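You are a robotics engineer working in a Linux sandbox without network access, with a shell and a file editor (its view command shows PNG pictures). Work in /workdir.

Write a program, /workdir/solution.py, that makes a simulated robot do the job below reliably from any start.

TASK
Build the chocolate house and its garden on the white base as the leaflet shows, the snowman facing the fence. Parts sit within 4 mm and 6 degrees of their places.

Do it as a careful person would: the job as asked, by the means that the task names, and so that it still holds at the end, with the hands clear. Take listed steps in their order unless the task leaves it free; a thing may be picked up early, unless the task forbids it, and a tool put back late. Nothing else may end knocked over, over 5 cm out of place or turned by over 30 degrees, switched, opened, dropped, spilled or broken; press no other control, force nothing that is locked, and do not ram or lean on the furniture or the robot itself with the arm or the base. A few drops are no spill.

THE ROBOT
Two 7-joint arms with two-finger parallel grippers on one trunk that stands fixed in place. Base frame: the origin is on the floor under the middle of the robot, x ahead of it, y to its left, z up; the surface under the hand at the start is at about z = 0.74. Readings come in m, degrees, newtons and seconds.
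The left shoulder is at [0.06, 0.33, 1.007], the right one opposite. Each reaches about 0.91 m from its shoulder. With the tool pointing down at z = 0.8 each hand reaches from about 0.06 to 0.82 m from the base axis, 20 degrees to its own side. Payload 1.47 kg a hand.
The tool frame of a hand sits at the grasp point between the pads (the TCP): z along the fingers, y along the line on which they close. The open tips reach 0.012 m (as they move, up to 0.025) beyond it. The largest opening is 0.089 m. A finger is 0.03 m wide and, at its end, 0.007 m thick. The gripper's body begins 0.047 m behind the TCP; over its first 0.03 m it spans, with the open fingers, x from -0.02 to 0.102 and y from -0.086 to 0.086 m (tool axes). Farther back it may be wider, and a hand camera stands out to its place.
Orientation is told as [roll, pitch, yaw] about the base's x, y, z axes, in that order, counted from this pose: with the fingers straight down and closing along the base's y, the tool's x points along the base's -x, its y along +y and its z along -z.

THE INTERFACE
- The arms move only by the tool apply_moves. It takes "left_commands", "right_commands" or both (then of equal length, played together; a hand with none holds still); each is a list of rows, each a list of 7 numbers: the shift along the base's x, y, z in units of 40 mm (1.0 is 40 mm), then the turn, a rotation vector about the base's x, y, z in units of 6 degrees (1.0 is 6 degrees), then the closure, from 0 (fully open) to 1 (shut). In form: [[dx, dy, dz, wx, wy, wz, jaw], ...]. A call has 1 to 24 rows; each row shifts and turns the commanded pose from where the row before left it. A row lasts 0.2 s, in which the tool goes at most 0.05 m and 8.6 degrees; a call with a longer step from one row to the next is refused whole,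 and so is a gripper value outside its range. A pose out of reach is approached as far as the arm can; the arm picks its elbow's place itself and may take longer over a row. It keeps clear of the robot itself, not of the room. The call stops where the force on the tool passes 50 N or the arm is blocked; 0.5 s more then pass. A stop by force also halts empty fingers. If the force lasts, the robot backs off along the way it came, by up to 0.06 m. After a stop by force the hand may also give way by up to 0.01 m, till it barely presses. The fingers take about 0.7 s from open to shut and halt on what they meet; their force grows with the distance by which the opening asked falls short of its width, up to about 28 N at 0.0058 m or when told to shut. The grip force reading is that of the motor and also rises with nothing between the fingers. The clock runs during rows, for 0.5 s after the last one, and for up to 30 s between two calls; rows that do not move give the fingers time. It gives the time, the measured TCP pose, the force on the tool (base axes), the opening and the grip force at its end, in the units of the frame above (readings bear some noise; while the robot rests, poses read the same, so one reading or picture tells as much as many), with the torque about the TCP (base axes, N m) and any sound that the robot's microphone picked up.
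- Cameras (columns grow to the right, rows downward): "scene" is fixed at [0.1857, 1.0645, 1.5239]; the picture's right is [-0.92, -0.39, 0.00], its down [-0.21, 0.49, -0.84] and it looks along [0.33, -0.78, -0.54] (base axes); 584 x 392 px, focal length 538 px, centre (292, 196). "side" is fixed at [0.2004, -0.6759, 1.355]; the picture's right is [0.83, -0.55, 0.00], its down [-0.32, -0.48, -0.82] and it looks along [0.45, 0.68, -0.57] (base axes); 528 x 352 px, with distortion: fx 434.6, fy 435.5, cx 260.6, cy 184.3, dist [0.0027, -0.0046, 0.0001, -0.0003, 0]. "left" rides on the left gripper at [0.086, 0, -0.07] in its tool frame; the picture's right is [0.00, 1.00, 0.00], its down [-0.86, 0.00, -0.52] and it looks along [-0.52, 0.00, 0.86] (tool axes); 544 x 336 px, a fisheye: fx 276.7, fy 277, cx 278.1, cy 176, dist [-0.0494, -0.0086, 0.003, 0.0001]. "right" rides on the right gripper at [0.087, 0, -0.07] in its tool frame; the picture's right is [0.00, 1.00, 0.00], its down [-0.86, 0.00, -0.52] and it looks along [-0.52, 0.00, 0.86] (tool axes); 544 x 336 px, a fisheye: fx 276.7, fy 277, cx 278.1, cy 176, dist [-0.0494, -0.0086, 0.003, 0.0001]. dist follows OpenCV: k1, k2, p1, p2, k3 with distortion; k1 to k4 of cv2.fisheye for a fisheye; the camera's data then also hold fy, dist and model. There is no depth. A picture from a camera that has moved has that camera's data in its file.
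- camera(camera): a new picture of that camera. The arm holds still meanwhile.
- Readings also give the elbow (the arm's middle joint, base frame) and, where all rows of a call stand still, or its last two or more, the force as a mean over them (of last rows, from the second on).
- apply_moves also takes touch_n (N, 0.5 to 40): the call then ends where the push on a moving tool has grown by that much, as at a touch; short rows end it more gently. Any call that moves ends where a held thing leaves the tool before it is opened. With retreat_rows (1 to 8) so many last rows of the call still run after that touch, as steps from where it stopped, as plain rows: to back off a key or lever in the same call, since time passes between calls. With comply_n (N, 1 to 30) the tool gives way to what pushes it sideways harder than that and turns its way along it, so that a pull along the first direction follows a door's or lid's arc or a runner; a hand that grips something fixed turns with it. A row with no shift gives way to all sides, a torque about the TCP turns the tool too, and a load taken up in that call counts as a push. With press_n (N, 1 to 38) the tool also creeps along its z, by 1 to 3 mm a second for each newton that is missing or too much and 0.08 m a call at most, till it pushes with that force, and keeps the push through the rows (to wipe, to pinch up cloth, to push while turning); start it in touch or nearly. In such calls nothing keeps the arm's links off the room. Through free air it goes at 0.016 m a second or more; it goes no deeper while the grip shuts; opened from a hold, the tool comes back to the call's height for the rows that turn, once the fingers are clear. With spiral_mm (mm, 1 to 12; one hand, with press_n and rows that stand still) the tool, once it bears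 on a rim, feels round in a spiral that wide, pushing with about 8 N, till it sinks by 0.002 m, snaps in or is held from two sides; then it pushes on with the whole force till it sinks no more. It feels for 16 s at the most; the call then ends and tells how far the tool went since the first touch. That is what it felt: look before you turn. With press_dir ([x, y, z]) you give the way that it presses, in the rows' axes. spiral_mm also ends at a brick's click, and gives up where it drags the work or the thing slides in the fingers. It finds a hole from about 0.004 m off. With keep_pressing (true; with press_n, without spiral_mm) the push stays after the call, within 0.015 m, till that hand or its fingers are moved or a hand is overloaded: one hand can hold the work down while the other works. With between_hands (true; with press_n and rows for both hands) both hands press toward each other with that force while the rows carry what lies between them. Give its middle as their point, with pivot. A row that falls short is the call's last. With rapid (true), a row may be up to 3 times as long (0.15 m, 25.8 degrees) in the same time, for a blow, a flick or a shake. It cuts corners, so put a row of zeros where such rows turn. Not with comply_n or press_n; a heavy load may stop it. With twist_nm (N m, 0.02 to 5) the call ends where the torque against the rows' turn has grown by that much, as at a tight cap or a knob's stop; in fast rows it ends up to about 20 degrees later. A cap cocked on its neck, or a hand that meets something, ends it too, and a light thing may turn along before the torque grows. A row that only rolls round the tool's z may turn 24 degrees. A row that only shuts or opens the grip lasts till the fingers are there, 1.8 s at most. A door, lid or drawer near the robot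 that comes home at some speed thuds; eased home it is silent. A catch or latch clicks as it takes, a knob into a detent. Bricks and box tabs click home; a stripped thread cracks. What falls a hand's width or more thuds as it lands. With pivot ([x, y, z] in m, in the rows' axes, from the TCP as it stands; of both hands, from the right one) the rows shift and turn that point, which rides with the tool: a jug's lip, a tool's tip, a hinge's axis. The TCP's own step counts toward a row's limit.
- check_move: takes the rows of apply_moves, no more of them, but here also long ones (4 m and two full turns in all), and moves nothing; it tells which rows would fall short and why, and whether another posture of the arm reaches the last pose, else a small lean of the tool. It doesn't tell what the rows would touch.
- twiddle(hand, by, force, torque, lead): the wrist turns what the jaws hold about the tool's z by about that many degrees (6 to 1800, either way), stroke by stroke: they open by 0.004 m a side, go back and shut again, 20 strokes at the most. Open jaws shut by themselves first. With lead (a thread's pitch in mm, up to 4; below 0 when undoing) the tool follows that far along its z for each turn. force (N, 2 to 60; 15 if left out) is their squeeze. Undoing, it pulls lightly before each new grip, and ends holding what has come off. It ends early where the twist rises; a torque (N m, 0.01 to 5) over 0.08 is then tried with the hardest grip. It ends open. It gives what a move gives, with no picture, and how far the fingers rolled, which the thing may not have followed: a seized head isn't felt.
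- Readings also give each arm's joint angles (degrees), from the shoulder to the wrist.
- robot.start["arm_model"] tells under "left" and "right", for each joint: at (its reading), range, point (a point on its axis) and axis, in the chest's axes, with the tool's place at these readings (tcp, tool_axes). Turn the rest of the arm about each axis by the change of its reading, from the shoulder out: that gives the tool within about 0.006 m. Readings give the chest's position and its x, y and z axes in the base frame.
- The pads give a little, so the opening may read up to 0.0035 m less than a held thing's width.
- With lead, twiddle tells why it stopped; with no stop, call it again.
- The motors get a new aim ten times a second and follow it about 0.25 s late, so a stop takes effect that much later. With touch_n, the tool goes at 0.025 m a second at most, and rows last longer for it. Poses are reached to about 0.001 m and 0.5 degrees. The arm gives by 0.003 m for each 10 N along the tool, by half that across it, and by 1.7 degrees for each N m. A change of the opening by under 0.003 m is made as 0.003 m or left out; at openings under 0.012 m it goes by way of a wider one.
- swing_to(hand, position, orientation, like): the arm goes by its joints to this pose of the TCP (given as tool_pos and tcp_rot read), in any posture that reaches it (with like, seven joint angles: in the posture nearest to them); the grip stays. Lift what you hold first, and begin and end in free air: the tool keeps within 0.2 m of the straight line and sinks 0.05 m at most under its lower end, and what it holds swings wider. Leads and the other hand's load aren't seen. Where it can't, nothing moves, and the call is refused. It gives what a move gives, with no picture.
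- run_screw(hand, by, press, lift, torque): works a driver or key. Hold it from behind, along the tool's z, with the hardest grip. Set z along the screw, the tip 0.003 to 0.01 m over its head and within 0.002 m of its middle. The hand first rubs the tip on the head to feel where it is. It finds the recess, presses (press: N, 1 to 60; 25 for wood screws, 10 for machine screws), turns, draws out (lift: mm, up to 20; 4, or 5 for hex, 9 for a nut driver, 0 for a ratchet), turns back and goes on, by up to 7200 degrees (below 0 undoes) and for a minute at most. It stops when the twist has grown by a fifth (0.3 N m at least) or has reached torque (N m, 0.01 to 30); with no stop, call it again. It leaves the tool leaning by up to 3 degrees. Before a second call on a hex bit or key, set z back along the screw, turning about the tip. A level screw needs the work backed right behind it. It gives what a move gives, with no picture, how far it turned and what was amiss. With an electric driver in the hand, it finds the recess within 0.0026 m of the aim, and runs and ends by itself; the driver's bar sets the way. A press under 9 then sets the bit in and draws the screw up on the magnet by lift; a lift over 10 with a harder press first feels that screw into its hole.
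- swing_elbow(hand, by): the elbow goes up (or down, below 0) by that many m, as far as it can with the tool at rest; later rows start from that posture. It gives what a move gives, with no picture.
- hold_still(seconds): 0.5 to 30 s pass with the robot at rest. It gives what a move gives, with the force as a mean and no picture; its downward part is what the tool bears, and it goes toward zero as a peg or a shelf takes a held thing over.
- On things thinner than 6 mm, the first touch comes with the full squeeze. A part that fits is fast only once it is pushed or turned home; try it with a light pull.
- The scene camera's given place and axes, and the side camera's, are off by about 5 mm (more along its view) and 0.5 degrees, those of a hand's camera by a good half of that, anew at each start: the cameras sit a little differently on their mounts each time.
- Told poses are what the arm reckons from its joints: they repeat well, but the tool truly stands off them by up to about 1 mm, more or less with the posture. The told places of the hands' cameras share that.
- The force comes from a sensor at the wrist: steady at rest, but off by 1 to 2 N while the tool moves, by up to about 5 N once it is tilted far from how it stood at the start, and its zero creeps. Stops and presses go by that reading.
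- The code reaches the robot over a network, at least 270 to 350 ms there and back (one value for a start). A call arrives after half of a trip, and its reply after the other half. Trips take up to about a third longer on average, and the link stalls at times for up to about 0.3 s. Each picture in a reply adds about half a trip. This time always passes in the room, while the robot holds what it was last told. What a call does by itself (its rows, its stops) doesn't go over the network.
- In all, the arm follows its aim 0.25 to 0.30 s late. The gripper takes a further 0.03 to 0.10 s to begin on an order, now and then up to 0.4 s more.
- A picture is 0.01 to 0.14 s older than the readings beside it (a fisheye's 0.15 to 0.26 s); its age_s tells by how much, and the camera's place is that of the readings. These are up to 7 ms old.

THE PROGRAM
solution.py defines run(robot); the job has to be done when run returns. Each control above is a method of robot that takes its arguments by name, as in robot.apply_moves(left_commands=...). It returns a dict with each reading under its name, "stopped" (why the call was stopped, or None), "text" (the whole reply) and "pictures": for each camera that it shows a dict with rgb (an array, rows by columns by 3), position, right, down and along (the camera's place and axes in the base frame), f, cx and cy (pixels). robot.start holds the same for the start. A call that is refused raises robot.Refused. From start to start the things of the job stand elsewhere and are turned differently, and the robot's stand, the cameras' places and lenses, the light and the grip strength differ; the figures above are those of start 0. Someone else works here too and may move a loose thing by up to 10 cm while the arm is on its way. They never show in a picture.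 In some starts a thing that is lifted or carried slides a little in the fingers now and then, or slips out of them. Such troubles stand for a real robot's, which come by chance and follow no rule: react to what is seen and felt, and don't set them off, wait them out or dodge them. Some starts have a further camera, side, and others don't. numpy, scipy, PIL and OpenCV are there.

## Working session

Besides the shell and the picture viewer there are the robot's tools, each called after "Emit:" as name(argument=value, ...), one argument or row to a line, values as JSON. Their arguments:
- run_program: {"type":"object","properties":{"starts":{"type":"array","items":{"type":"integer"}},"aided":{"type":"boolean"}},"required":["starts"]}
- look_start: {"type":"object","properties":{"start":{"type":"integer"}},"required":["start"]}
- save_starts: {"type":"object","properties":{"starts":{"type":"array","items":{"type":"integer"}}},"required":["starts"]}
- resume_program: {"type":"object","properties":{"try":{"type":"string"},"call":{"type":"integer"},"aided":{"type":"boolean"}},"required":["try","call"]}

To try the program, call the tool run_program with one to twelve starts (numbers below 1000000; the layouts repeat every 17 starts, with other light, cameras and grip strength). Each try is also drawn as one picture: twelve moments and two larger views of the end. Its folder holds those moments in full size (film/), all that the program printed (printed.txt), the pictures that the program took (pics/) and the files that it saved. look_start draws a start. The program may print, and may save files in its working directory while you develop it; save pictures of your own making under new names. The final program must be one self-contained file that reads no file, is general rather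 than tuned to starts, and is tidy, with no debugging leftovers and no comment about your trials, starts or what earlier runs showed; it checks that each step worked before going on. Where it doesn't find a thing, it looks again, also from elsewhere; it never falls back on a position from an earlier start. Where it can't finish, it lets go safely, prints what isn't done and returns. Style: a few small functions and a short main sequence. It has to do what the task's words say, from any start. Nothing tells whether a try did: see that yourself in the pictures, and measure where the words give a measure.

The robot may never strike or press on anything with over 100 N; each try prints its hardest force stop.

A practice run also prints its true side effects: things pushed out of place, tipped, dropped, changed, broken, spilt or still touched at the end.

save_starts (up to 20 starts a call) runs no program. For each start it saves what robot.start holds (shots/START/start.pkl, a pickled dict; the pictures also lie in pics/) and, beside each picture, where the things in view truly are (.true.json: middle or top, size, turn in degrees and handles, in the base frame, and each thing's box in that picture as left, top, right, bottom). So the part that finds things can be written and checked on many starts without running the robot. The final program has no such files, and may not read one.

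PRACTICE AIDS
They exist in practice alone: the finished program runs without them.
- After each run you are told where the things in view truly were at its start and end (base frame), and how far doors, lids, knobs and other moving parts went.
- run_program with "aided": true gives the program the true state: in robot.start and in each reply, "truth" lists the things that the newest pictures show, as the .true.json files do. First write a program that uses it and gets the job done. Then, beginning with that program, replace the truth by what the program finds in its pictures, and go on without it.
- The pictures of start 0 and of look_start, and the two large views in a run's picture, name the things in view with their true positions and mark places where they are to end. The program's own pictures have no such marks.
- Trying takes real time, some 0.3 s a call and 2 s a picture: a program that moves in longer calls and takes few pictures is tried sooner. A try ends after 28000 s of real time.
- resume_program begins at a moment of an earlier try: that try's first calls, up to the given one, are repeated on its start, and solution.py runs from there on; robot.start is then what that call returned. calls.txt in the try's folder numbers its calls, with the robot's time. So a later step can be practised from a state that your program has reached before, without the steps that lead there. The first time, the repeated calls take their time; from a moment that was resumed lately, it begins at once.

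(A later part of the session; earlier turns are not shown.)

View /workdir/v/m1.png

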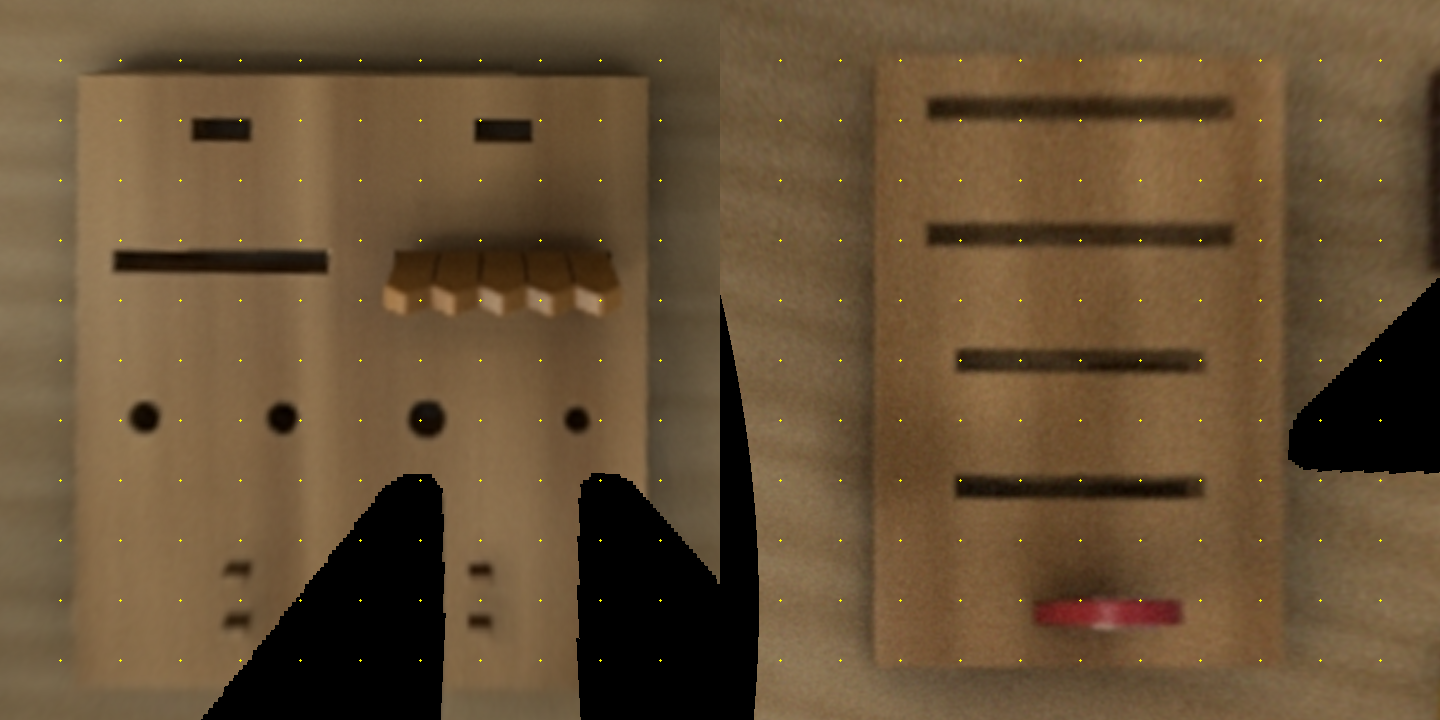

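```bash
cd /workdir; ls; wc -l src/*.py; cat src/a_geometry.py src/b_kit.py
```

```text
__pycache__
dev
pics
runs
shots
solution.py
src
start0
v
  224 src/a_geometry.py
   55 src/b_kit.py
  321 src/c_vision.py
  223 src/d_arm.py
   85 src/e_parts.py
  155 src/f_scene.py
  104 src/g_plan.py
  202 src/h_job.py
 1369 total
"""Build the chocolate house and its garden, in the order of the leaflet.

Lengths are in mm, angles in degrees and poses are 4 x 4 matrices in the robot's base frame.
"""
import collections
import contextlib
import functools
import itertools

import cv2
import numpy as np
from numpy.linalg import inv, norm
from scipy import ndimage
from scipy.optimize import least_squares
from scipy.spatial import ConvexHull
from scipy.spatial.transform import Rotation


class Trouble(Exception):
    """A step did not work."""


class Lost(Trouble):
    """A thing is not where it was thought to be."""

    def __init__(self, thing):
        super().__init__(f"the {thing.name} is not where it was")
        self.thing = thing


# ---------------------------------------------------------------- poses

def shift(x=0.0, y=0.0, z=0.0):
    pose = np.eye(4)
    pose[:3, 3] = x, y, z
    return pose


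def twist(step):
    """The pose given by a shift and a rotation vector."""
    pose = shift(*step[:3])
    pose[:3, :3] = Rotation.from_rotvec(step[3:6], degrees=True).as_matrix()
    return pose


def untwist(pose):
    return np.r_[pose[:3, 3], Rotation.from_matrix(pose[:3, :3]).as_rotvec(degrees=True)]


def turn(axis, angle):
    return twist(angle * np.eye(6)[3 + "xyz".index(axis)])


def carry(pose, points):
    return points @ pose[:3, :3].T + pose[:3, 3]


def unit(vectors):
    return vectors / (norm(vectors, axis=-1, keepdims=True) + 1e-12)


def bearing(vector):
    return np.degrees(np.arctan2(vector[1], vector[0]))


def sine(angle):
    return np.sin(np.radians(angle))


def gap(start, goal):
    """Shift and turn from one pose to another, in the base's axes."""
    return np.r_[goal[:3, 3] - start[:3, 3], untwist(goal @ inv(start))[3:]]


def stepped(pose, step):
    """The pose shifted, and turned about its own origin, in the base's axes."""
    return shift(*pose[:3, 3]) @ twist(step) @ shift(*-pose[:3, 3]) @ pose


DOWN = turn("y", 180)


# ---------------------------------------------------------------- shapes

class Solid:
    """A convex solid: its bounding planes and points along its edges."""

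    def __init__(self, corners, colour=None, spacing=2.5):
        self.corners, self.colour = np.array(corners, float), colour
        hull = ConvexHull(self.corners)
        self.planes = np.unique(hull.equations.round(5), axis=0)
        self.middle = self.corners.mean(0)
        self.radius = norm(self.corners - self.middle, axis=1).max()
        edges = []
        for face, others in enumerate(hull.neighbors):
            for corner, other in enumerate(others):
                first, second = hull.equations[[face, other], :3]
                if face < other and first @ second < 0.9999:
                    a, b = self.corners[np.delete(hull.simplices[face], corner)]
                    edges += [[p, unit(b - a), first, second, first + second] for p in dots(a, b, spacing)]
        self.edges = np.array(edges)

    def entry(self, origin, rays):
        """How far along each unit ray the solid begins; infinite for a miss."""
        found = np.full(len(rays), np.inf)
        near = norm(np.cross(rays, self.middle - origin), axis=1) < self.radius
        slope = rays[near] @ self.planes[:, :3].T + 1e-12
        length = -(self.planes @ np.r_[origin, 1]) / slope
        enter = np.where(slope < 0, length, -np.inf).max(1)
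        leave = np.where(slope > 0, length, np.inf).min(1)
        found[near] = np.where((enter < leave) & (enter > 0), enter, np.inf)
        return found

    def depths(self, points):
        """How far each point lies outside; below zero within."""
        return (points @ self.planes[:, :3].T + self.planes[:, 3]).max(1)

    def distance(self, points, limit=30.0):
        return self.depths(points[norm(points - self.middle, axis=1) < self.radius + limit]).min(initial=limit)


class Shape:
    """Convex solids joined rigidly.

    Marks are edges drawn on a face; they stand in for the outline. A round shape names the axis it is round about."""

    def __init__(self, solids, marks=None, axis=None):
        self.solids, self.marks = solids, marks
        self.telling = np.array([name != axis for name in "xyz"])
        self.edges = np.concatenate([solid.edges for solid in solids])
        self.points = self.edges[:, 0]
        self.middle = (self.points.min(0) + self.points.max(0)) / 2


class Thing:
    """A shape at a pose. It moves along with its carrier, if it has one."""

    def __init__(self, name, shape, pose=np.eye(4), carrier=None):
        self.name, self.shape, self.local, self.carrier = name, shape, pose, carrier
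        self.upright = True

    @property
    def pose(self):
        return self.local if self.carrier is None else self.carrier.pose @ self.local

    @pose.setter
    def pose(self, pose):
        self.local = pose if self.carrier is None else inv(self.carrier.pose) @ pose

    @property
    def middle(self):
        return carry(self.pose, self.shape.middle)

    def put_on(self, carrier):
        pose = self.pose
        self.carrier = carrier
        self.pose = pose

    def spans(self, doubt):
        """How far it may be off along and about its own axes."""
        moving, turning = ((1, 1, 0), (0, 0, 0.5)) if self.upright else (np.ones(3), np.ones(3))
        return doubt * np.r_[moving, turning * self.shape.telling]

    def at(self, pose):
        return Thing(self.name, self.shape, pose)

    def entry(self, origin, rays):
        local = inv(self.pose)
        origin, rays = carry(local, origin), rays @ local[:3, :3].T
        return np.min([solid.entry(origin, rays) for solid in self.shape.solids], axis=0)

    def distance(self, other):
        """The clearance to another thing, up to 30 mm; below zero where they overlap."""
        found = []
        for a, b in ((self, other), (other, self)):
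            points = carry(inv(a.pose) @ b.pose, b.shape.points)
            found += [solid.distance(points) for solid in a.shape.solids]
        return min(found)


def dots(a, b, spacing):
    count = max(1, round(norm(b - a) / spacing))
    return a + (np.arange(count)[:, None] + 0.5) / count * (b - a)


def box(xs, ys, zs, colour=None, spacing=2.5):
    return Solid(list(itertools.product(xs, ys, zs)), colour, spacing)


def plate(outline, colour, thickness=7.0, x=0.0):
    """A convex outline in x and z, given thickness along y."""
    return Solid([(x + u, y, v) for u, v in outline for y in (-thickness / 2, thickness / 2)], colour)


def mirrored(half):
    return half + [(-u, v) for u, v in half if u]


def turned(profile, colour, sides=20):
    """A convex profile of (radius, z) swept round the z axis."""
    angles = np.arange(sides) * 2 * np.pi / sides
    return Solid([(r * np.cos(a), r * np.sin(a), z) for r, z in profile for a in angles], colour)


def ball(radius, height, colour, top=80):
    angles = np.radians(np.linspace(-80, top, 11))
    return turned([(radius * np.cos(a), height + radius * np.sin(a)) for a in angles], colour)


def rim(corners, z, spacing=3.0):
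    """Edge marks round a level polygon; the dark side is to the left of its course."""
    corners = np.array([(x, y, z) for x, y in corners], float)
    up, marks = np.array([0.0, 0.0, 1.0]), []
    for a, b in zip(corners, np.roll(corners, -1, axis=0)):
        marks += [[p, unit(b - a), up, -up, np.cross(up, unit(b - a))] for p in dots(a, b, spacing)]
    return np.array(marks)


def oblong(x, y, half_x, half_y):
    return [(x - half_x, y - half_y), (x + half_x, y - half_y), (x + half_x, y + half_y), (x - half_x, y + half_y)]


def circle(x, y, radius, sides=16):
    return [(x + radius * np.cos(a), y + radius * np.sin(a)) for a in np.arange(sides) * 2 * np.pi / sides]


# ---------------------------------------------------------------- the kit
# A part's origin is the middle of its foot. The base's origin is the middle of its top, with the fence toward -y.

BOARD, SOCKET = 16.0, 10.0
SLOPE = np.degrees(np.arctan(0.75))

SLOTS = [(0, -24.5, 50.35, 3.85), (0, 68.5, 50.35, 3.85), (-46.5, 22, 3.85, 40.85), (46.5, 22, 3.85, 40.85),
         (0, -34.5, 14.35, 3.85), (-101, 45, 9.35, 3.85), (101, 45, 9.35, 3.85),
         (-80, -74, 35.35, 3.85), (80, -74, 35.35, 3.85)]
HOLES = [(97, -25, 6.45), (-26, -74, 5.45), (26, -74, 5.45)]

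SLAB = box((-130, 130), (-90, 90), (-BOARD, 0), "white", 5)
BASE = Shape([SLAB], np.concatenate([rim(oblong(*slot), 0) for slot in SLOTS] + [rim(circle(*hole), 0) for hole in HOLES]
                                    + [SLAB.edges[SLAB.edges[:, 0, 2] > -0.1]]))
RACK = Shape([box((-70, 70), (-108, 108), (-BOARD, 0), spacing=8)])
TRAY = Shape([box((-97, 97), (-104, 100), (-BOARD, 0), spacing=8)])
GABLE = Shape([plate(mirrored([(50, 0), (50, 62.5), (0, 100)]), "brown")]
              + [plate([(side * u, v) for u, v in outline], "brown") for side in (-1, 1) for outline in
                 ([(50, 50), (58.5, 50), (57, 57.3), (50, 62.5)], [(58.5, 50), (65.4, 60), (61.2, 62.9), (57, 57.3)])])
WALL = Shape([plate(mirrored([(40.5, 0), (40.5, 61)]), "brown")])
DOOR = Shape([plate(mirrored([(14, 0)] + circle(0, 42, 14)[:4] + [(0, 56)]), "red")])
ROOF = Shape([box((-34, 34), (-61, 61), (3.7, 10.7), "dark"), plate([(20, 10.7), (0, 31), (-20, 10.7)], "brown", 24)])
WAFER = Shape([Solid([(x, y, z) for x in (-60, 60) for y, z in circle(0, 6.5, 6.5, 20)], "board")], axis="x")
TREE = Shape([plate(mirrored(half), "green") for half in
              ([(9, 0), (9, 18)], [(25, 18), (12, 42)], [(19, 42), (8, 63)], [(13.5, 63), (0, 88)])])
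BODY = Shape([ball(17.7, 23, "cream", 66), turned([(6, 0), (6, 7)], "cream")], axis="z")
HEAD = Shape([ball(12, 18.3, None), turned([(3.5, 0), (3.5, 8)], None), turned([(12.5, 28), (12.5, 30)], "dark"),
              turned([(8, 30), (8, 41)], "dark"),
              Solid([(x, -11, z) for x, z in circle(0, 18.3, 2, 8)] + [(0, -20, 18.3)], None, 1)], axis="z")
STICK = Shape([turned([(5, 0), (5, 60)], "candy")], axis="z")
FENCE = Shape([plate(mirrored([(7, 0), (7, 33), (0, 40)]), "orange", x=x) for x in range(-28, 29, 14)])
BEYOND = Shape([box((-2000, 2000), (-2000, 2000), (-1000, 0), spacing=4000)])


@functools.lru_cache(None)
def hand_shape(opening):
    """The gripper with its camera and wrist, in the tool's frame."""
    half = opening / 2
    tip = fingertip(opening)
    finger = [(half, tip), (half + 7, tip), (half + 32, tip - 59), (half + 26, tip - 68), (half, tip - 45)]
    knuckle = [(half + 32, tip - 59), (60 + 0.31 * opening, -42 - 0.28 * opening), (62, -85), (20, -80)]
    solids = [Solid([(x, side * y, z) for x in (-width, width) for y, z in outline], spacing=4)
              for side in (-1, 1) for outline, width in ((finger, 15.5), (knuckle, 9))]
    body = [(x, y, z) for xs, half_y, z in (((-22, 30), 42, -47), ((-34, 38), 52, -62), ((-45, 45), 52, -270))
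            for x in xs for y in (-half_y, half_y)]
    camera = [(x, y, z) for x, z in ((74, -78), (90, -58), (112, -80), (45, -140), (35, -125)) for y in (-15, 15)]
    return Shape(solids + [Solid(body, spacing=6), Solid(camera, spacing=5),
                           box((-64, -34), (-20, 20), (-125, -78), spacing=5)])


def fingertip(opening):
    """How far the tips reach beyond the TCP; the fingers ride on a parallelogram."""
    return np.sqrt(55 ** 2 - (opening / 2 - 9) ** 2) - 29.9
```

```bash
cd /workdir; cat src/c_vision.py
```

```text
# ---------------------------------------------------------------- seeing

CELL = 4.0
WORKSPACE = np.stack(np.mgrid[280:860:CELL, -560:561:CELL, -2:115:CELL], axis=-1).astype(np.float32)

# Brightness, redness and blueness on a log scale against the table's wood, with their spread.
TONES = {"wood": ((0, 0, 0), (0.35, 0.05, 0.06)), "board": ((-0.15, 0.1, -0.1), (0.35, 0.05, 0.06)),
         "white": ((0.5, -0.14, 0.2), (0.35, 0.04, 0.05)), "cream": ((0.3, -0.09, 0.08), (0.3, 0.035, 0.05)),
         "brown": ((-0.7, 0.25, -0.08), (0.3, 0.08, 0.09)), "dark": ((-1.1, 0.12, 0.1), (0.33, 0.09, 0.08)),
         "red": ((-0.4, 0.65, 0.2), (0.4, 0.2, 0.12)), "green": ((-0.6, -0.5, -0.32), (0.4, 0.17, 0.14)),
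         "orange": ((-0.35, 0.28, -0.42), (0.35, 0.12, 0.11)), "candy": ((0.05, 0.15, 0.2), (0.35, 0.14, 0.08))}


def sample(image, pixels):
    pixels = pixels.astype(np.float32)
    return cv2.remap(image, pixels[..., 0], pixels[..., 1], cv2.INTER_CUBIC, borderMode=cv2.BORDER_REPLICATE)


def told_camera(picture):
    pose = shift(*1000 * np.array(picture["position"]))
    pose[:3, :3] = Rotation.from_matrix(np.array([picture[k] for k in ("right", "down", "along")]).T).as_matrix()
    return pose


class View:
    """A picture from a hand's fisheye camera, with that hand in the way."""

    def __init__(self, picture, camera, hand):
        self.rgb = np.asarray(picture["rgb"], np.float32)
        self.focal = np.array([picture["f"], picture.get("fy", picture["f"])])
        self.centre = np.array([picture["cx"], picture["cy"]])
        self.lens = np.r_[np.array(picture["dist"])[3::-1], 1.0]
        self.camera, self.hand = camera, hand
        lit = (cv2.blur(self.rgb.max(2), (3, 3)) > 9).astype(np.uint8)
        self.field = cv2.erode(cv2.fillConvexPoly(0 * lit, cv2.convexHull(cv2.findNonZero(lit)), 1),
                               np.ones((9, 9), np.uint8), borderValue=0)
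        self.clear = self.without(self.field, [Thing("fingers", Shape(hand.shape.solids[:4]), hand.pose)])
        self.likeness = self.cells = None

    def pixels(self, points):
        local = (points - self.camera[:3, 3]) @ self.camera[:3, :3]
        angle = np.minimum(np.arctan2(norm(local[..., :2], axis=-1), local[..., 2]), 1.5)
        return unit(local[..., :2]) * (angle * np.polyval(self.lens, angle ** 2))[..., None] * self.focal + self.centre

    def without(self, mask, things):
        """A mask of the picture with some things cut out."""
        mask = mask.copy()
        for thing in things:
            for solid in thing.shape.solids:
                cv2.fillConvexPoly(mask, cv2.convexHull(np.int32(self.pixels(carry(thing.pose, solid.edges[:, 0])))), 0)
        return mask

    @staticmethod
    def shows(pixels, mask):
        column, row = np.clip(pixels.round().astype(int), 0, np.array(mask.shape[::-1]) - 1).T
        return mask[row, column].T > 0

    def colours(self, points, others):
        """The colour at each point; nan where the point is hidden."""
        pixels, sight = self.pixels(points), points - self.camera[:3, 3]
        seen = self.shows(pixels, self.clear)
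        for other in others:
            seen &= other.entry(self.camera[:3, 3], unit(sight)) > norm(sight, axis=1) - 1
        return np.where(seen[:, None], sample(self.rgb, pixels[None])[0].clip(0), np.nan)

    def tones(self, table):
        """For each colour of the kit, how much each pixel looks like it, taking the table's wood as the measure."""
        if self.likeness is None:
            level = np.log(cv2.GaussianBlur(self.rgb, (0, 0), 0.8) + 8)
            tone = np.dstack([level.mean(2), level[..., 0] - level[..., 1], level[..., 2] - level[..., 1]])
            wood = self.pixels(WORKSPACE[:, :, 0].reshape(-1, 3) + (0, 0, table))
            column, row = wood[self.shows(wood, self.clear)].round().astype(int).T
            tone -= np.median(tone[row, column], axis=0)
            near = {name: np.exp(-0.5 * (((tone - mean) / spread) ** 2).sum(2)) for name, (mean, spread) in TONES.items()}
            total = sum(near.values()) + 0.003
            self.likeness = {name: np.float32(value / total) for name, value in near.items()}
        return self.likeness

    def workspace(self, table):
        """For each cell of the space over the table: its pixel's number, and how much this view counts for it."""
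        if self.cells is None:
            points = WORKSPACE + (0, 0, table)
            column, row = np.moveaxis(self.pixels(points).round().astype(np.int32), -1, 0)
            height, width = self.field.shape
            inside = (row >= 0) & (row < height) & (column >= 0) & (column < width)
            closeness = (380 / norm(points - self.camera[:3, 3], axis=-1).clip(200)) ** 3
            self.cells = inside * (row * width + column), np.float16(inside * closeness)
        return self.cells

    def outline(self, thing, others):
        """The points of a thing's outline that the picture should show, with the direction out of the thing."""
        eye = self.camera[:3, 3]
        edges = thing.shape.edges if thing.shape.marks is None else thing.shape.marks
        points = carry(thing.pose, edges[:, 0])
        tangent, first, second, outward = np.moveaxis(edges[:, 1:] @ thing.pose[:3, :3].T, 1, 0)
        sight = points - eye
        normal = unit(np.cross(tangent, sight))
        normal *= np.sign((normal * outward).sum(1))[:, None]
        keep = ((first * sight).sum(1) * (second * sight).sum(1) < 0) & self.shows(self.pixels(points), self.field)
        keep &= norm(np.cross(tangent, unit(sight)), axis=1) > 0.25
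        points, normal, sight = points[keep], normal[keep], sight[keep]
        depth = norm(sight, axis=1)
        inner, outer = (unit(unit(sight) + side * 1.5 / self.focal[0] * normal) for side in (-1, 1))
        seen = np.ones(len(points), bool)
        if thing.shape.marks is None:
            seen = np.isinf(thing.entry(eye, outer))
        for other in [self.hand] + others:
            if other is not thing:
                seen &= (other.entry(eye, inner) > depth - 1) & (other.entry(eye, outer) > depth - 1)
        return points[seen], normal[seen]


class Trace:
    """The strength of edges found across the outline of some things in one view."""
    STEP = 0.25

    def __init__(self, view, things, others, reach):
        self.view = view
        self.points, normal = map(np.concatenate, zip(*[view.outline(thing, others) for thing in things]))
        self.start = view.pixels(self.points)
        along = unit(view.pixels(self.points + 0.1 * unit(np.cross(normal, self.points - view.camera[:3, 3])))
                     - self.start)
        self.across = along[:, ::-1] * (1, -1)
        self.across *= np.sign(((view.pixels(self.points + 0.1 * normal) - self.start) * self.across).sum(1))[:, None]
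        self.offsets = np.arange(-reach - 2, reach + 2.01, self.STEP)
        self.strength = np.zeros((len(self.points), len(self.offsets)))
        if len(self.points):
            line = self.start[:, None] + self.offsets[:, None] * self.across[:, None]
            profile = sum(sample(view.rgb, line + k * along[:, None]) for k in (-1, 0, 1)) / 3
            slope = ndimage.gaussian_filter1d(profile, 2.5, axis=1, order=1) / self.STEP
            strength = norm(slope, axis=2) if things[0].shape.marks is None else np.maximum(-slope.sum(2) / 1.73, 0)
            self.strength = strength / (norm(profile, axis=2).mean(1, keepdims=True) + 60)

    def moved(self, change):
        """How many pixels each point goes across its edge when the things are moved."""
        return ((self.view.pixels(carry(change, self.points)) - self.start) * self.across).sum(1)

    def nearest(self, expected):
        """The offset of the clear edge closest to the expected one; nan where there is none."""
        before, here, after = self.strength[:, :-2], self.strength[:, 1:-1], self.strength[:, 2:]
        peak = (here > before) & (here >= after) & (here > 0.018)
        peak &= here > 0.45 * ndimage.maximum_filter1d(here, 13, axis=1)
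        place = self.offsets[1:-1] + self.STEP * 0.5 * (before - after) / np.minimum(before - 2 * here + after, -1e-9)
        miss = np.where(peak, abs(place - expected[:, None]), np.inf)
        return np.where(peak.any(1), place[np.arange(len(place)), miss.argmin(1)], np.nan)


def best_trial(traces, slopes, spans):
    """The step that lays the outline on the most edges, sought on ever finer grids."""
    count = int(min(15, 7000 ** (1 / len(spans)))) | 1
    grid = np.array(list(itertools.product(np.linspace(-1, 1, count), repeat=len(spans))))
    rows = np.arange(0, len(slopes), 1 + len(slopes) // 400)
    strength, slopes = np.concatenate([trace.strength for trace in traces])[rows], slopes[rows]
    best = np.zeros(len(spans))
    for zoom in (1.0, 0.3):
        blur = max(1.0, zoom * np.median(norm(slopes * spans, axis=1)) / count / Trace.STEP)
        score = ndimage.gaussian_filter1d(strength / (strength + 0.04), blur, axis=1)
        score -= score.mean(1, keepdims=True)
        trials = best + zoom * spans * grid
        columns = np.rint(trials @ slopes.T / Trace.STEP + score.shape[1] // 2).astype(int)
        inside = (columns >= 0) & (columns < score.shape[1])
        best = trials[(score[np.arange(len(rows)), columns * inside] * inside).sum(1).argmax()]
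    return best


def fit(thing, views, others, spans, traced=None):
    """Move a thing so that its outline, or that of what it carries, lies on the pictures' edges.

    spans holds how far it may be off along and about its own axes. Returns the share of the outline that is met."""
    spans = np.array(spans, float)
    free = np.flatnonzero(spans)
    total, share = np.zeros(len(free)), 0.0

    def change(step):
        return thing.pose @ twist(step @ np.eye(6)[free]) @ inv(thing.pose)

    for stage in range(3):
        traces = [Trace(view, traced or [thing], others, 3 if stage else 16) for view in views]
        slopes = np.array([np.concatenate([trace.moved(change(0.01 * axis)) for trace in traces]) / 0.01
                           for axis in np.eye(len(free))]).T
        if len(slopes) < 12:
            return 0.0
        step = np.r_[np.zeros(len(free)) if stage else best_trial(traces, slopes, spans[free]), 0.0]
        slopes = np.c_[slopes, np.ones(len(slopes))]
        ends = np.cumsum([len(trace.points) for trace in traces])[:-1]
        prior = np.diag(np.r_[1 / spans[free] ** 2, 10.0])
        for scale in (1.5, 1.0, 0.7, 0.5, 0.5):
            expected = slopes @ step
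            found = np.concatenate([t.nearest(e) for t, e in zip(traces, np.split(expected, ends))])
            miss = np.nan_to_num(found - expected, nan=99.0)
            weighted = slopes.T / (1 + (miss / scale) ** 2) ** 2
            step += np.linalg.solve(weighted @ slopes + prior, weighted @ miss - prior @ (step + np.r_[total, 0]))
        thing.pose, total, share = change(step[:-1]) @ thing.pose, total + step[:-1], np.mean(abs(miss) < 0.8)
    return share


def colour_probes(thing, traced):
    """For each colour, points in a thing's frame that should show it, and points that lie just beside it."""
    random, probes = np.random.default_rng(0), {}
    for part in traced:
        for solid in filter(lambda solid: solid.colour, part.shape.solids):
            margin = (14, 14, 0) if part.upright else 14
            points = random.uniform(solid.corners.min(0) - margin, solid.corners.max(0) + margin, (6000, 3))
            points = points[(points[:, 2] > SOCKET) | (part is thing)]
            outside = np.min([other.depths(points) for other in part.shape.solids if other.colour == solid.colour], axis=0)
            for group, chosen in zip(probes.setdefault(solid.colour, ([], [])), (solid.depths(points) < -0.5, outside > 6)):
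                group.extend(carry(inv(thing.pose) @ part.pose, points[chosen][:int(min(solid.radius, 70))]))
    return {colour: [np.float32(group) for group in groups] for colour, groups in probes.items()}


def colour_volume(colour, views, known, table):
    """How much each cell of the workspace shows a colour, going by the pixels that no known thing explains."""
    total, weight = 0.0, 0.3
    for view in views:
        pixel, closeness = view.workspace(table)
        counts = np.float32(view.without(view.clear, known)).ravel()[pixel] * closeness
        total, weight = total + counts * view.tones(table)[colour].ravel()[pixel], weight + counts
    return total / weight


def likely_poses(thing, traced, views, known, table, count=5):
    """The poses anywhere on the table at which the colours match best, each with its score."""
    random, probes = np.random.default_rng(0), colour_probes(thing, traced)
    volumes = {colour: colour_volume(colour, views, known, table) for colour in probes}
    main = max(probes, key=lambda colour: len(probes[colour][0]))
    middle, corner = probes[main][0].mean(0), WORKSPACE[0, 0, 0] + (0, 0, table)
    turning, shifting = np.array([(0, 0, 1), (1, 1, 0)] if thing.upright else [(1, 1, 1)] * 2)

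    def scores(turns, places):
        def shown(colour, points):
            cells = np.rint((places[:, None] - corner + (points - middle) @ turns.as_matrix().transpose(0, 2, 1)) / CELL)
            index = np.ravel_multi_index(np.moveaxis(cells.astype(int), -1, 0), WORKSPACE.shape[:3], mode="clip")
            return (volumes[colour].ravel()[index] * (cells[..., 2] >= 0)).mean(1)
        return np.prod([(shown(colour, inside) - 0.8 * shown(colour, beside)).clip(0) + 0.02
                        for colour, (inside, beside) in probes.items()], axis=0) ** (1 / len(probes))

    def climb(spin, place):
        for spread in (14, 10, 7, 5, 3, 2):
            steps = spread * random.normal(size=(100, 6)) * (np.arange(100) > 0)[:, None]
            turns, places = Rotation.from_rotvec(2 * steps[:, 3:] * turning, True) * spin, place + steps[:, :3] * shifting
            found = scores(turns, places)
            spin, place = turns[found.argmax()], places[found.argmax()]
        return shift(*place) @ twist(np.r_[0, 0, 0, spin.as_rotvec(True)]) @ shift(*-middle), found.max()

    chance = np.float64(volumes[main].ravel()) ** 3 + 1e-12
    anchors = WORKSPACE.reshape(-1, 3)[random.choice(chance.size, 12000, p=chance / chance.sum())] + (0, 0, table)
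    turns = Rotation.from_quat(random.normal(size=(len(anchors), 4)) * np.r_[turning, 1])
    places = anchors - turns.apply(random.choice(probes[main][0], len(anchors)) - middle)
    places[:, shifting == 0] = thing.pose[2, 3] + middle[2]
    seeds = spread_out(places, scores(turns, places), 40, 4)
    found = [climb(turns[seed], places[seed]) for seed in seeds]
    return [found[index] for index in spread_out(np.array([carry(pose, middle) for pose, _ in found]),
                                                 np.array([score for _, score in found]), count, 1)]


def spread_out(places, scores, count, crowd):
    """The numbers of the places that score best, with no more than a crowd of them close together."""
    chosen = []
    for index in np.argsort(-scores):
        if len(chosen) < count and (norm(places[chosen] - places[index], axis=1) < 30).sum() < crowd:
            chosen.append(index)
    return chosen


def face_icing(thing, views, others, icing, flip, across):
    """Flip a model, or leave it, so that its lines of icing lie on the white in the pictures."""
    def brightness(pose):
        colours = np.concatenate([view.colours(carry(pose, icing), others) for view in views]).mean(1)
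        return np.nansum(colours) / (np.isfinite(colours).sum() + 1)

    thing.pose = max(thing.pose, thing.pose @ flip, key=lambda pose: max(brightness(pose @ slip) for slip in across))
    return True


def face_roof(roof, views, others):
    """The scallops on a roof bulge toward its eave."""
    scallops = np.array([(x + 6 * abs(np.sin(np.pi * y / 19.5)) ** 0.7, y, 11)
                         for x in (-27, -9.6, 7.8, 25.2) for y in np.r_[-58:-19:1.5, 20:59:1.5]])
    return face_icing(roof, views, others, scallops, turn("z", 180), [shift(x) for x in np.arange(-3, 3.1, 0.5)])


def face_wall(wall, views, others):
    """The windows of a side wall lie above its middle."""
    bars = np.array([(x, y, z) for x in np.r_[-27:-8, 9:28] for y in (-4, 4) for z in (22, 33, 44)])
    flip = shift(0, 0, 61) @ turn("y", 180)
    return wall.upright or face_icing(wall, views, others, bars, flip, [shift(0, 0, z) for z in (-0.7, 0, 0.7)])


def face_wafer(wafer, views, others):
    """Roll a wafer's model upright, and slide it along to where the first view shows its six stripes."""
    roll = -np.degrees(np.arctan2(*wafer.pose[2, 1:3]))
    wafer.pose = wafer.pose @ shift(*WAFER.middle) @ turn("x", roll) @ shift(*-WAFER.middle)
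    along = np.arange(-180, 181)
    toward = unit((carry(inv(wafer.pose), views[0].camera[:3, 3]) - WAFER.middle) * (0, 1, 1))
    line = carry(wafer.pose, np.outer(along, (1, 0, 0)) + WAFER.middle + 6.5 * toward)
    level = np.log(views[0].colours(line, [])[:, 1] + 8)
    dark = np.nan_to_num(np.minimum(np.roll(level, 9), np.roll(level, -9)) - level).clip(0, 0.3) / 0.3
    striped = np.mean([np.roll(ndimage.gaussian_filter1d(dark, 2), x) for x in range(-49, 47, 19)], axis=0)
    if striped.max() > max(0.5, striped[abs(along) < 5].max() + 0.08):
        wafer.pose = wafer.pose @ shift(along[striped.argmax()])
    return striped.max() > 0.4


def face_head(head, views, others):
    """Turn the head's model so that its nose lies on the orange in the pictures, or else points away unseen."""
    yaws = np.arange(360)
    strip = np.array([(x, -y, 18.3) for x in (0, -4, 4) for y in np.arange(13, 18.1)])
    points = np.concatenate([carry(head.pose @ turn("z", yaw), strip) for yaw in yaws])
    hiding = [Thing("skull", Shape(HEAD.solids[:-1]), head.pose)] + [other for other in others if other is not head]
    score = 0.0
    for view in views:
        level = np.log(view.colours(points, hiding) + 8).reshape(len(yaws), 3, -1, 3)
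        orange = level[..., 0] - level[..., 2]
        score += np.nan_to_num(orange[:, 0] - np.fmax(orange[:, 1], orange[:, 2])).mean(1)
    score = ndimage.gaussian_filter1d(score, 2, mode="wrap")
    seen = score.max() > 0.2
    behind = bearing(carry(inv(head.pose), np.mean([view.camera[:3, 3] for view in views], axis=0))) - 90
    head.pose = head.pose @ turn("z", yaws[score.argmax()] if seen else behind)
    return seen
```

```bash
cd /workdir; cat src/d_arm.py src/e_parts.py
```

```text
# ---------------------------------------------------------------- the arms

FULL_OPENING = 88.9
CLEAR_HEIGHT, TRAVEL_HEIGHT = 900.0, 1000.0


class Chain:
    """An arm's kinematics, for postures with the elbow up."""

    def __init__(self, start, side):
        model, chest = start["arm_model"][side], np.array(start["chest axes"])
        origin = 1000 * np.array(start["chest position"])
        self.at, self.limits = np.array(model["at"]), np.array(model["range"])
        self.points = 1000 * np.array(model["point"]) @ chest + origin
        self.axes = unit(np.array(model["axis"]) @ chest)
        self.tool = shift(*1000 * np.array(model["tcp"]) @ chest + origin)
        self.tool[:3, :3] = Rotation.from_matrix((np.array(model["tool_axes"]) @ chest).T).as_matrix()
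        self.shoulder = self.points[0]

    def forward(self, joints):
        """The tool's pose and each joint's point and axis, for a stack of postures."""
        pose, points, axes = np.tile(np.eye(4), (len(joints), 1, 1)), [], []
        for point, axis, angles in zip(self.points, self.axes, (joints - self.at).T):
            points.append(pose[:, :3] @ np.r_[point, 1])
            axes.append(pose[:, :3, :3] @ axis)
            link = np.tile(np.eye(4), (len(joints), 1, 1))
            link[:, :3, :3] = Rotation.from_rotvec(angles[:, None] * axis, degrees=True).as_matrix()
            link[:, :3, 3] = point - link[:, :3, :3] @ point
            pose = pose @ link
        return pose @ self.tool, np.stack(points, 1), np.stack(axes, 1)

    def solve(self, goals):
        """Joint angles for a stack of tool poses, and the strain of each: 0 at ease, 1 or more out of reach."""
        goals = np.array(goals)
        wrist = goals[:, :3, 3] - 200 * goals[:, :3, 2] - self.shoulder
        joints = np.tile([0.0, 10, 0, 95, 0, 70, 0], (len(goals), 1))
        joints[:, 0] = np.degrees(np.arctan2(wrist[:, 1], wrist[:, 0])) * np.sign(self.axes[0, 2])
        for step in range(30):
            pose, points, axes = self.forward(joints)
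            spin = Rotation.from_matrix(goals[:, :3, :3] @ pose[:, :3, :3].transpose(0, 2, 1)).as_rotvec()
            error = np.c_[goals[:, :3, 3] - pose[:, :3, 3], 250 * spin]
            slopes = np.concatenate([np.cross(axes, pose[:, None, :3, 3] - points), 250 * axes], axis=2)
            slopes[:, slice(0, 6) if step < 3 else 2] = 0
            change = np.linalg.solve(slopes @ slopes.transpose(0, 2, 1) + 300 * np.eye(7), slopes @ error[..., None])
            joints += np.degrees(change[..., 0]).clip(-(60 if step < 3 else 20), 60 if step < 3 else 20)
        joints = (joints + 180) % 360 - 180
        room = np.minimum(joints - self.limits[:, 0], self.limits[:, 1] - joints).min(1)
        stretch = norm(points[:, 5] - self.shoulder, axis=1)
        trunk = np.clip(points[:, 5], *np.sort([self.shoulder * (1, 0, 1), self.shoulder * (1, -1, 1)], axis=0))
        strain = np.max([(stretch - 570) / 78, (330 - stretch) / 70, (25 - room) / 20, (40 - abs(joints[:, 5])) / 25,
                         (280 - norm(points[:, 5] - trunk, axis=1)) / 70, norm(error, axis=1) - 1], axis=0)
        return joints, strain.clip(0)


class Arm:
    """One arm with its gripper and camera."""

    def __init__(self, robot, side):
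        self.robot, self.side, self.chain = robot, side, Chain(robot.start, side)
        self.sign = 1 if side == "left" else -1
        self.bias, self.part, self.hold = np.zeros(6), None, None
        self.read(robot.start)
        self.opening = min(self.width, FULL_OPENING)
        mount = inv(self.pose) @ told_camera(robot.start["pictures"][side])
        self.told_mount = self.mount = (shift(mount[0, 3], 0, mount[2, 3]) @ turn("y", np.degrees(np.arcsin(mount[0, 2])))
                                        @ turn("z", 90))

    def read(self, reply):
        self.reading = shift(*1000 * np.array(reply[self.side + "_tool_pos"]))
        self.reading[:3, :3] = Rotation.from_euler("xyz", reply[self.side + "_tcp_rot"], degrees=True).as_matrix()
        self.pose = stepped(self.reading @ DOWN, self.bias)
        self.width = 1000 * reply[self.side + "_gripper_width"]
        if self.part and "left the tool" in (reply["stopped"] or ""):
            raise Lost(self.forget())
        return reply["stopped"]

    def forget(self):
        """Note that the part is no longer in the hand."""
        part, self.part = self.part, None
        part.put_on(None)
        return part

    def play(self, steps, **options):
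        """Play shifts and turns; return why the robot stopped early, if it did."""
        jaw = float(np.clip(1 - self.opening / FULL_OPENING, 0, 1))
        rows = [[*map(float, np.array(step) / (40, 40, 40, 6, 6, 6)), jaw] for step in steps]
        for first in range(0, len(rows), 24):
            reply = self.robot.apply_moves(**{self.side + "_commands": rows[first:first + 24]}, **options)
            if self.read(reply):
                return reply["stopped"]
        return None

    def line(self, *goals, stride=40.0, **options):
        """Go straight from pose to pose, by stride mm a row at most, and settle."""
        steps = []
        for start, goal in zip((self.pose, *goals), goals):
            step = gap(start, goal)
            count = int(max(norm(step[:3]) / stride, norm(step[3:]) / 7)) + 1
            steps += [step / count] * count + [np.zeros(6)]
        return self.play(steps + [np.zeros(6)], **options)

    def nudge(self, goal):
        """Make a small correction as part of a larger move, since the arm ignores steps that are too fine."""
        askew = norm(gap(self.pose, goal)[5]) > 0.18 or norm(gap(self.pose, goal)[3:]) > 0.7
        self.line(stepped(goal, [0, 0, 4, 0, 0, 1.5 * askew]), goal, touch_n=7)

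    def grip(self, opening):
        self.opening = opening
        self.play([np.zeros(6)])

    def grips(self, width):
        """Whether the fingers bear on something that wide, once they have come to rest."""
        for _ in range(4):
            before = self.width
            self.read(self.robot.hold_still(seconds=0.5))
            if abs(self.width - before) < 0.3:
                break
        return abs(self.width - width) < 3

    def reaches(self, poses):
        return self.chain.solve(poses)[1] < 1

    def aloft(self, pose):
        """The nearest pose at travelling height that is easy to reach."""
        inward = unit((self.chain.shoulder - pose[:3, 3]) * (1, 1, 0))
        poses = [shift(*back * inward) @ raised(pose, TRAVEL_HEIGHT) for back in range(0, 161, 20)]
        return poses[(self.chain.solve(poses)[1] + 0.05 * np.arange(len(poses))).argmin()]

    def swing(self, goal):
        """Go by the joints, with the elbow up; False if the robot finds no way."""
        turned_by = Rotation.from_matrix((goal @ DOWN)[:3, :3]).as_euler("xyz", degrees=True)
        try:
            self.read(self.robot.swing_to(hand=self.side, position=(goal[:3, 3] / 1000).tolist(),
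                                          orientation=turned_by.tolist(), like=self.chain.solve([goal])[0][0].tolist()))
        except self.robot.Refused:
            return False
        return True

    def cross(self, goal, splits=3):
        """Swing to a pose at travelling height, in shorter legs where one would dip or is refused."""
        way = self.chain.forward(np.linspace(*self.chain.solve([self.pose, goal])[0], 9))[0]
        if (way[:, 2, 3].min() > TRAVEL_HEIGHT - 35 or not splits) and self.swing(goal):
            return
        if not splits:
            raise Trouble(f"the {self.side} arm finds no way")
        self.cross(self.aloft(way[4]), splits - 1)
        self.cross(goal, splits - 1)

    def travel(self, goal):
        """Go straight up, across at travelling height and straight down to a pose in free air."""
        if self.pose[2, 3] < TRAVEL_HEIGHT - 10:
            self.line(raised(self.pose, CLEAR_HEIGHT), self.aloft(self.pose))
        self.cross(self.aloft(goal))
        stopped = self.line(raised(goal, CLEAR_HEIGHT), goal) if norm(gap(self.pose, goal)) > 3 else None
        if norm(gap(self.pose, goal)) > 6:
            raise Trouble(f"the {self.side} arm fell short: {stopped}")

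    def park(self):
        pose = tool_pose((280, 500 * self.sign, 1060), 0)
        if norm(gap(self.pose, pose)) > 10:
            self.travel(pose)

    def look(self):
        """Take a picture. Its camera's place tells the tool's pose more finely than the readings do."""
        picture = self.robot.camera(camera=self.side)["pictures"][self.side]
        self.pose = told_camera(picture) @ inv(self.told_mount)
        self.bias = gap(self.reading @ DOWN, self.pose)
        return View(picture, self.pose @ self.mount, Thing("hand", hand_shape(round(self.width)), self.pose))


def raised(pose, height):
    return shift(0, 0, max(0, height - pose[2, 3])) @ pose


def tool_pose(place, yaw, lean=0.0):
    """The tool at a place with its camera toward yaw, leaning toward the camera's side."""
    return shift(*place) @ turn("z", yaw) @ turn("y", lean) @ turn("x", 180)


def feel_height(arm, base):
    """The height of the base's top, by a light touch."""
    outward = unit((base.pose[:3, 3] - arm.chain.shoulder) * (1, 1, 0))
    tool = tool_pose(base.pose[:3, 3] - 40 * outward + (0, 0, fingertip(arm.opening)), bearing(outward) - 45 * arm.sign)
    arm.travel(shift(0, 0, 15) @ tool)
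    for _ in range(6):
        before = arm.pose[2, 3]
        touched = arm.line(shift(0, 0, -15) @ tool, stride=0.7, touch_n=4)
        if touched and before - arm.pose[2, 3] < 1:
            return before - fingertip(arm.width)
    raise Trouble("the base can't be felt")


def calibrate(arm, base):
    """Find how the camera truly sits on the hand, from looks at the base from all round. Returns those looks."""
    outward = (base.pose[:3, 3] - arm.chain.shoulder) * (1, 1, 0)
    above = base.pose[:3, 3] + (0, 0, 130) - unit(outward) * max(0, norm(outward) - 620)
    poses = [tool_pose(above, bearing(outward) + yaw) for yaw in (-135, -45, 45, 135)]
    poses += [tool_pose(above + (0, 0, 10) - 70 * unit(outward), bearing(outward) + yaw, lean)
              for yaw, lean in ((150, 12), (0, -35))]
    looks = []
    for pose in itertools.compress(poses, arm.reaches(poses)):
        arm.travel(pose)
        view, seen = arm.look(), base.at(base.pose)
        fit(seen, [view], [], (14, 14, 8, 0, 0, 3))
        if fit(seen, [view], [], (2, 2, 2, 1, 1, 1)) > 0.6:
            points = view.outline(seen, [])[0][::3]
            looks.append((view, carry(inv(seen.pose), points), view.pixels(points)))
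    if len(looks) < 4:
        raise Trouble(f"the {arm.side} camera doesn't see the base well")

    def misses(guess):
        for view, _, _ in looks:
            view.camera = view.hand.pose @ arm.mount @ twist(guess[:6])
        pose = base.pose @ shift(*guess[6:8]) @ turn("z", guess[8])
        return np.concatenate([(view.pixels(carry(pose, points)) - pixels).ravel() for view, points, pixels in looks]
                              + [guess[:6] * (0.3, 0.3, 0.3, 3, 3, 3)])

    best = least_squares(misses, np.zeros(9), loss="soft_l1", f_scale=0.7).x
    arm.mount = arm.mount @ twist(best[:6])
    base.pose = base.pose @ shift(*best[6:8]) @ turn("z", best[8])
    return [view for view, _, _ in looks]


# ---------------------------------------------------------------- the parts, their seats and how they are held

HALF_FINGER = 15.5


class Hold:
    """A way to hold a part: the fingertips' place on it, the hand's yaw and lean, and the width between the pads."""

    def __init__(self, place, yaw, lean, width, frame=np.eye(4)):
        self.pose = frame @ tool_pose(place, yaw, lean) @ shift(0, 0, -fingertip(width))
        self.width, self.effort = width, 0.6 * abs(sine(lean)) + 2 * (abs(lean) > 36)
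        self.opening, self.release = (min(width + room, FULL_OPENING) for room in (14, 7))


class Kind:
    """A kind of part.

    turns: the turns about its own z axis that leave it the same. face: finds which way it faces.
    soft: it must not be squeezed. depth: how deep it goes into its seat.
    slant: how far it comes in sideways for each mm down. slide: how far it is slid home along its x axis.
    rests: further slots in which it may wait to be taken anew."""

    def __init__(self, name, shape, seats, holds, turns=(0, 180), face=None, soft=False, depth=SOCKET, slant=0.0,
                 slide=0.0, rests=()):
        self.name, self.shape, self.seats, self.holds, self.face = name, shape, seats, holds, face
        self.turns = [turn("z", angle) for angle in turns]
        self.soft, self.depth, self.slant, self.slide, self.rests = soft, depth, np.r_[0, slant, 1], slide, rests


class Part(Thing):
    def __init__(self, kind, pose, carrier=None):
        super().__init__(kind.name, kind.shape, pose, carrier)
        self.kind, self.seat, self.setbacks = kind, None, collections.Counter()


def around(height, width, reach=15, leans=(0, 12, -12, 24, -24)):
    """Holds with the fingertips reaching so far beyond a point on the part's axis."""
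    return [Hold((-reach * sine(lean), 0, height - reach * sine(90 + lean)), 0, lean, width) for lean in leans]


def down_to(height, width, leans, yaws=(0,), reach=0):
    """Holds with the fingertips' lowest corners at that height."""
    return [Hold(carry(turn("z", yaw), np.array([-reach * sine(lean), 0, height + HALF_FINGER * abs(sine(lean))])),
                 yaw, lean, width) for yaw in yaws for lean in leans]


def lying(height, width, reach=2.5, yaws=(90,), frame=np.eye(4)):
    """Holds by which a fallen part is stood up: the fingertips' corners reach so far beyond a point on its axis."""
    return [Hold(carry(turn("z", yaw), np.array([np.sign(lean) * (HALF_FINGER * sine(90 + lean) - reach), 0,
                                                 height - HALF_FINGER * abs(sine(lean))])), yaw, lean, width, frame)
            for yaw in yaws for lean in (-56, -49, 38, 45, 56)]


def sockets(*places, yaw=0):
    return [shift(x, y, -SOCKET) @ turn("z", yaw) for x, y in places]


ANY_TURN = range(0, 360, 15)
RIDGE = shift(0, 22, 100 - SOCKET)
HOOK = shift(59, 0, 55.8) @ turn("y", SLOPE)

FENCES = Kind("fence", FENCE, sockets((-80, -74), (80, -74)), around(35, 7, 8, (0, 10, -10, 20, -20)) + lying(27.5, 70))
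GABLES = Kind("gable", GABLE, sockets((0, 68.5), (0, -24.5)), around(80, 7) + lying(6, 5, frame=HOOK))
WALLS = Kind("side wall", WALL, sockets((-46.5, 22), (46.5, 22), yaw=90),
             around(54, 7, leans=(0, 10, -10)) + lying(45, 81), face=face_wall)
DOORS = Kind("door", DOOR, sockets((0, -34.5)),
             [Hold((0, 4.3 - 15 * sine(90 + lean), 25 - 15 * sine(lean)), -90, lean, 28) for lean in (10, 15, 20)]
             + lying(36, 28), slant=-0.2, rests=FENCES.seats)
ROOFS = Kind("roof", ROOF, [RIDGE @ turn("z", yaw) @ turn("y", SLOPE) @ shift(36.3, 0, -3.7) for yaw in (0, 180)],
             down_to(12.7, 24, (0, 12, -12, 24, -24, 36, -36), (0, 180), 16), turns=(0,), face=face_roof, slide=5.5)
WAFERS = Kind("wafer", WAFER, [RIDGE @ shift(0, 0, 3.2) @ turn("z", 90)], down_to(2.5, 12.05, (0, 7, -7, 14, -14)),
              face=face_wafer, soft=True)
TREES = Kind("tree", TREE, sockets((-101, 45), (101, 45)), around(64, 7) + lying(42, 38), rests=FENCES.seats)
BODIES = Kind("snowman's body", BODY, [shift(97, -25, -9.5)], around(23, 33, 8) + lying(28, 33, 14),
              turns=ANY_TURN, soft=True, depth=9.5)
HEADS = Kind("snowman's head", HEAD, [shift(97, -25, 21.3)],
             down_to(31, 15, (0, 12, -12, 22, -22), ANY_TURN) + lying(27, 23, 10, ANY_TURN),
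             turns=(0,), face=face_head, soft=True, depth=8)
STICKS = Kind("candy stick", STICK, sockets((-26, -74), (26, -74)), around(52, 10) + lying(42, 10, 4), turns=ANY_TURN)

LEAFLET = [GABLES, WALLS, DOORS, ROOFS, WAFERS, TREES, BODIES, HEADS, STICKS, FENCES]
ON_RACK = [(DOORS, 0, -84), (WALLS, 0, -42), (WALLS, 0, 0), (GABLES, 0, 42), (GABLES, 0, 84)]
ON_TRAY = [(TREES, -47, 77), (TREES, 47, 77), (FENCES, -47, 33), (FENCES, 47, 33), (STICKS, -72, -19), (STICKS, -26, -19)]
```

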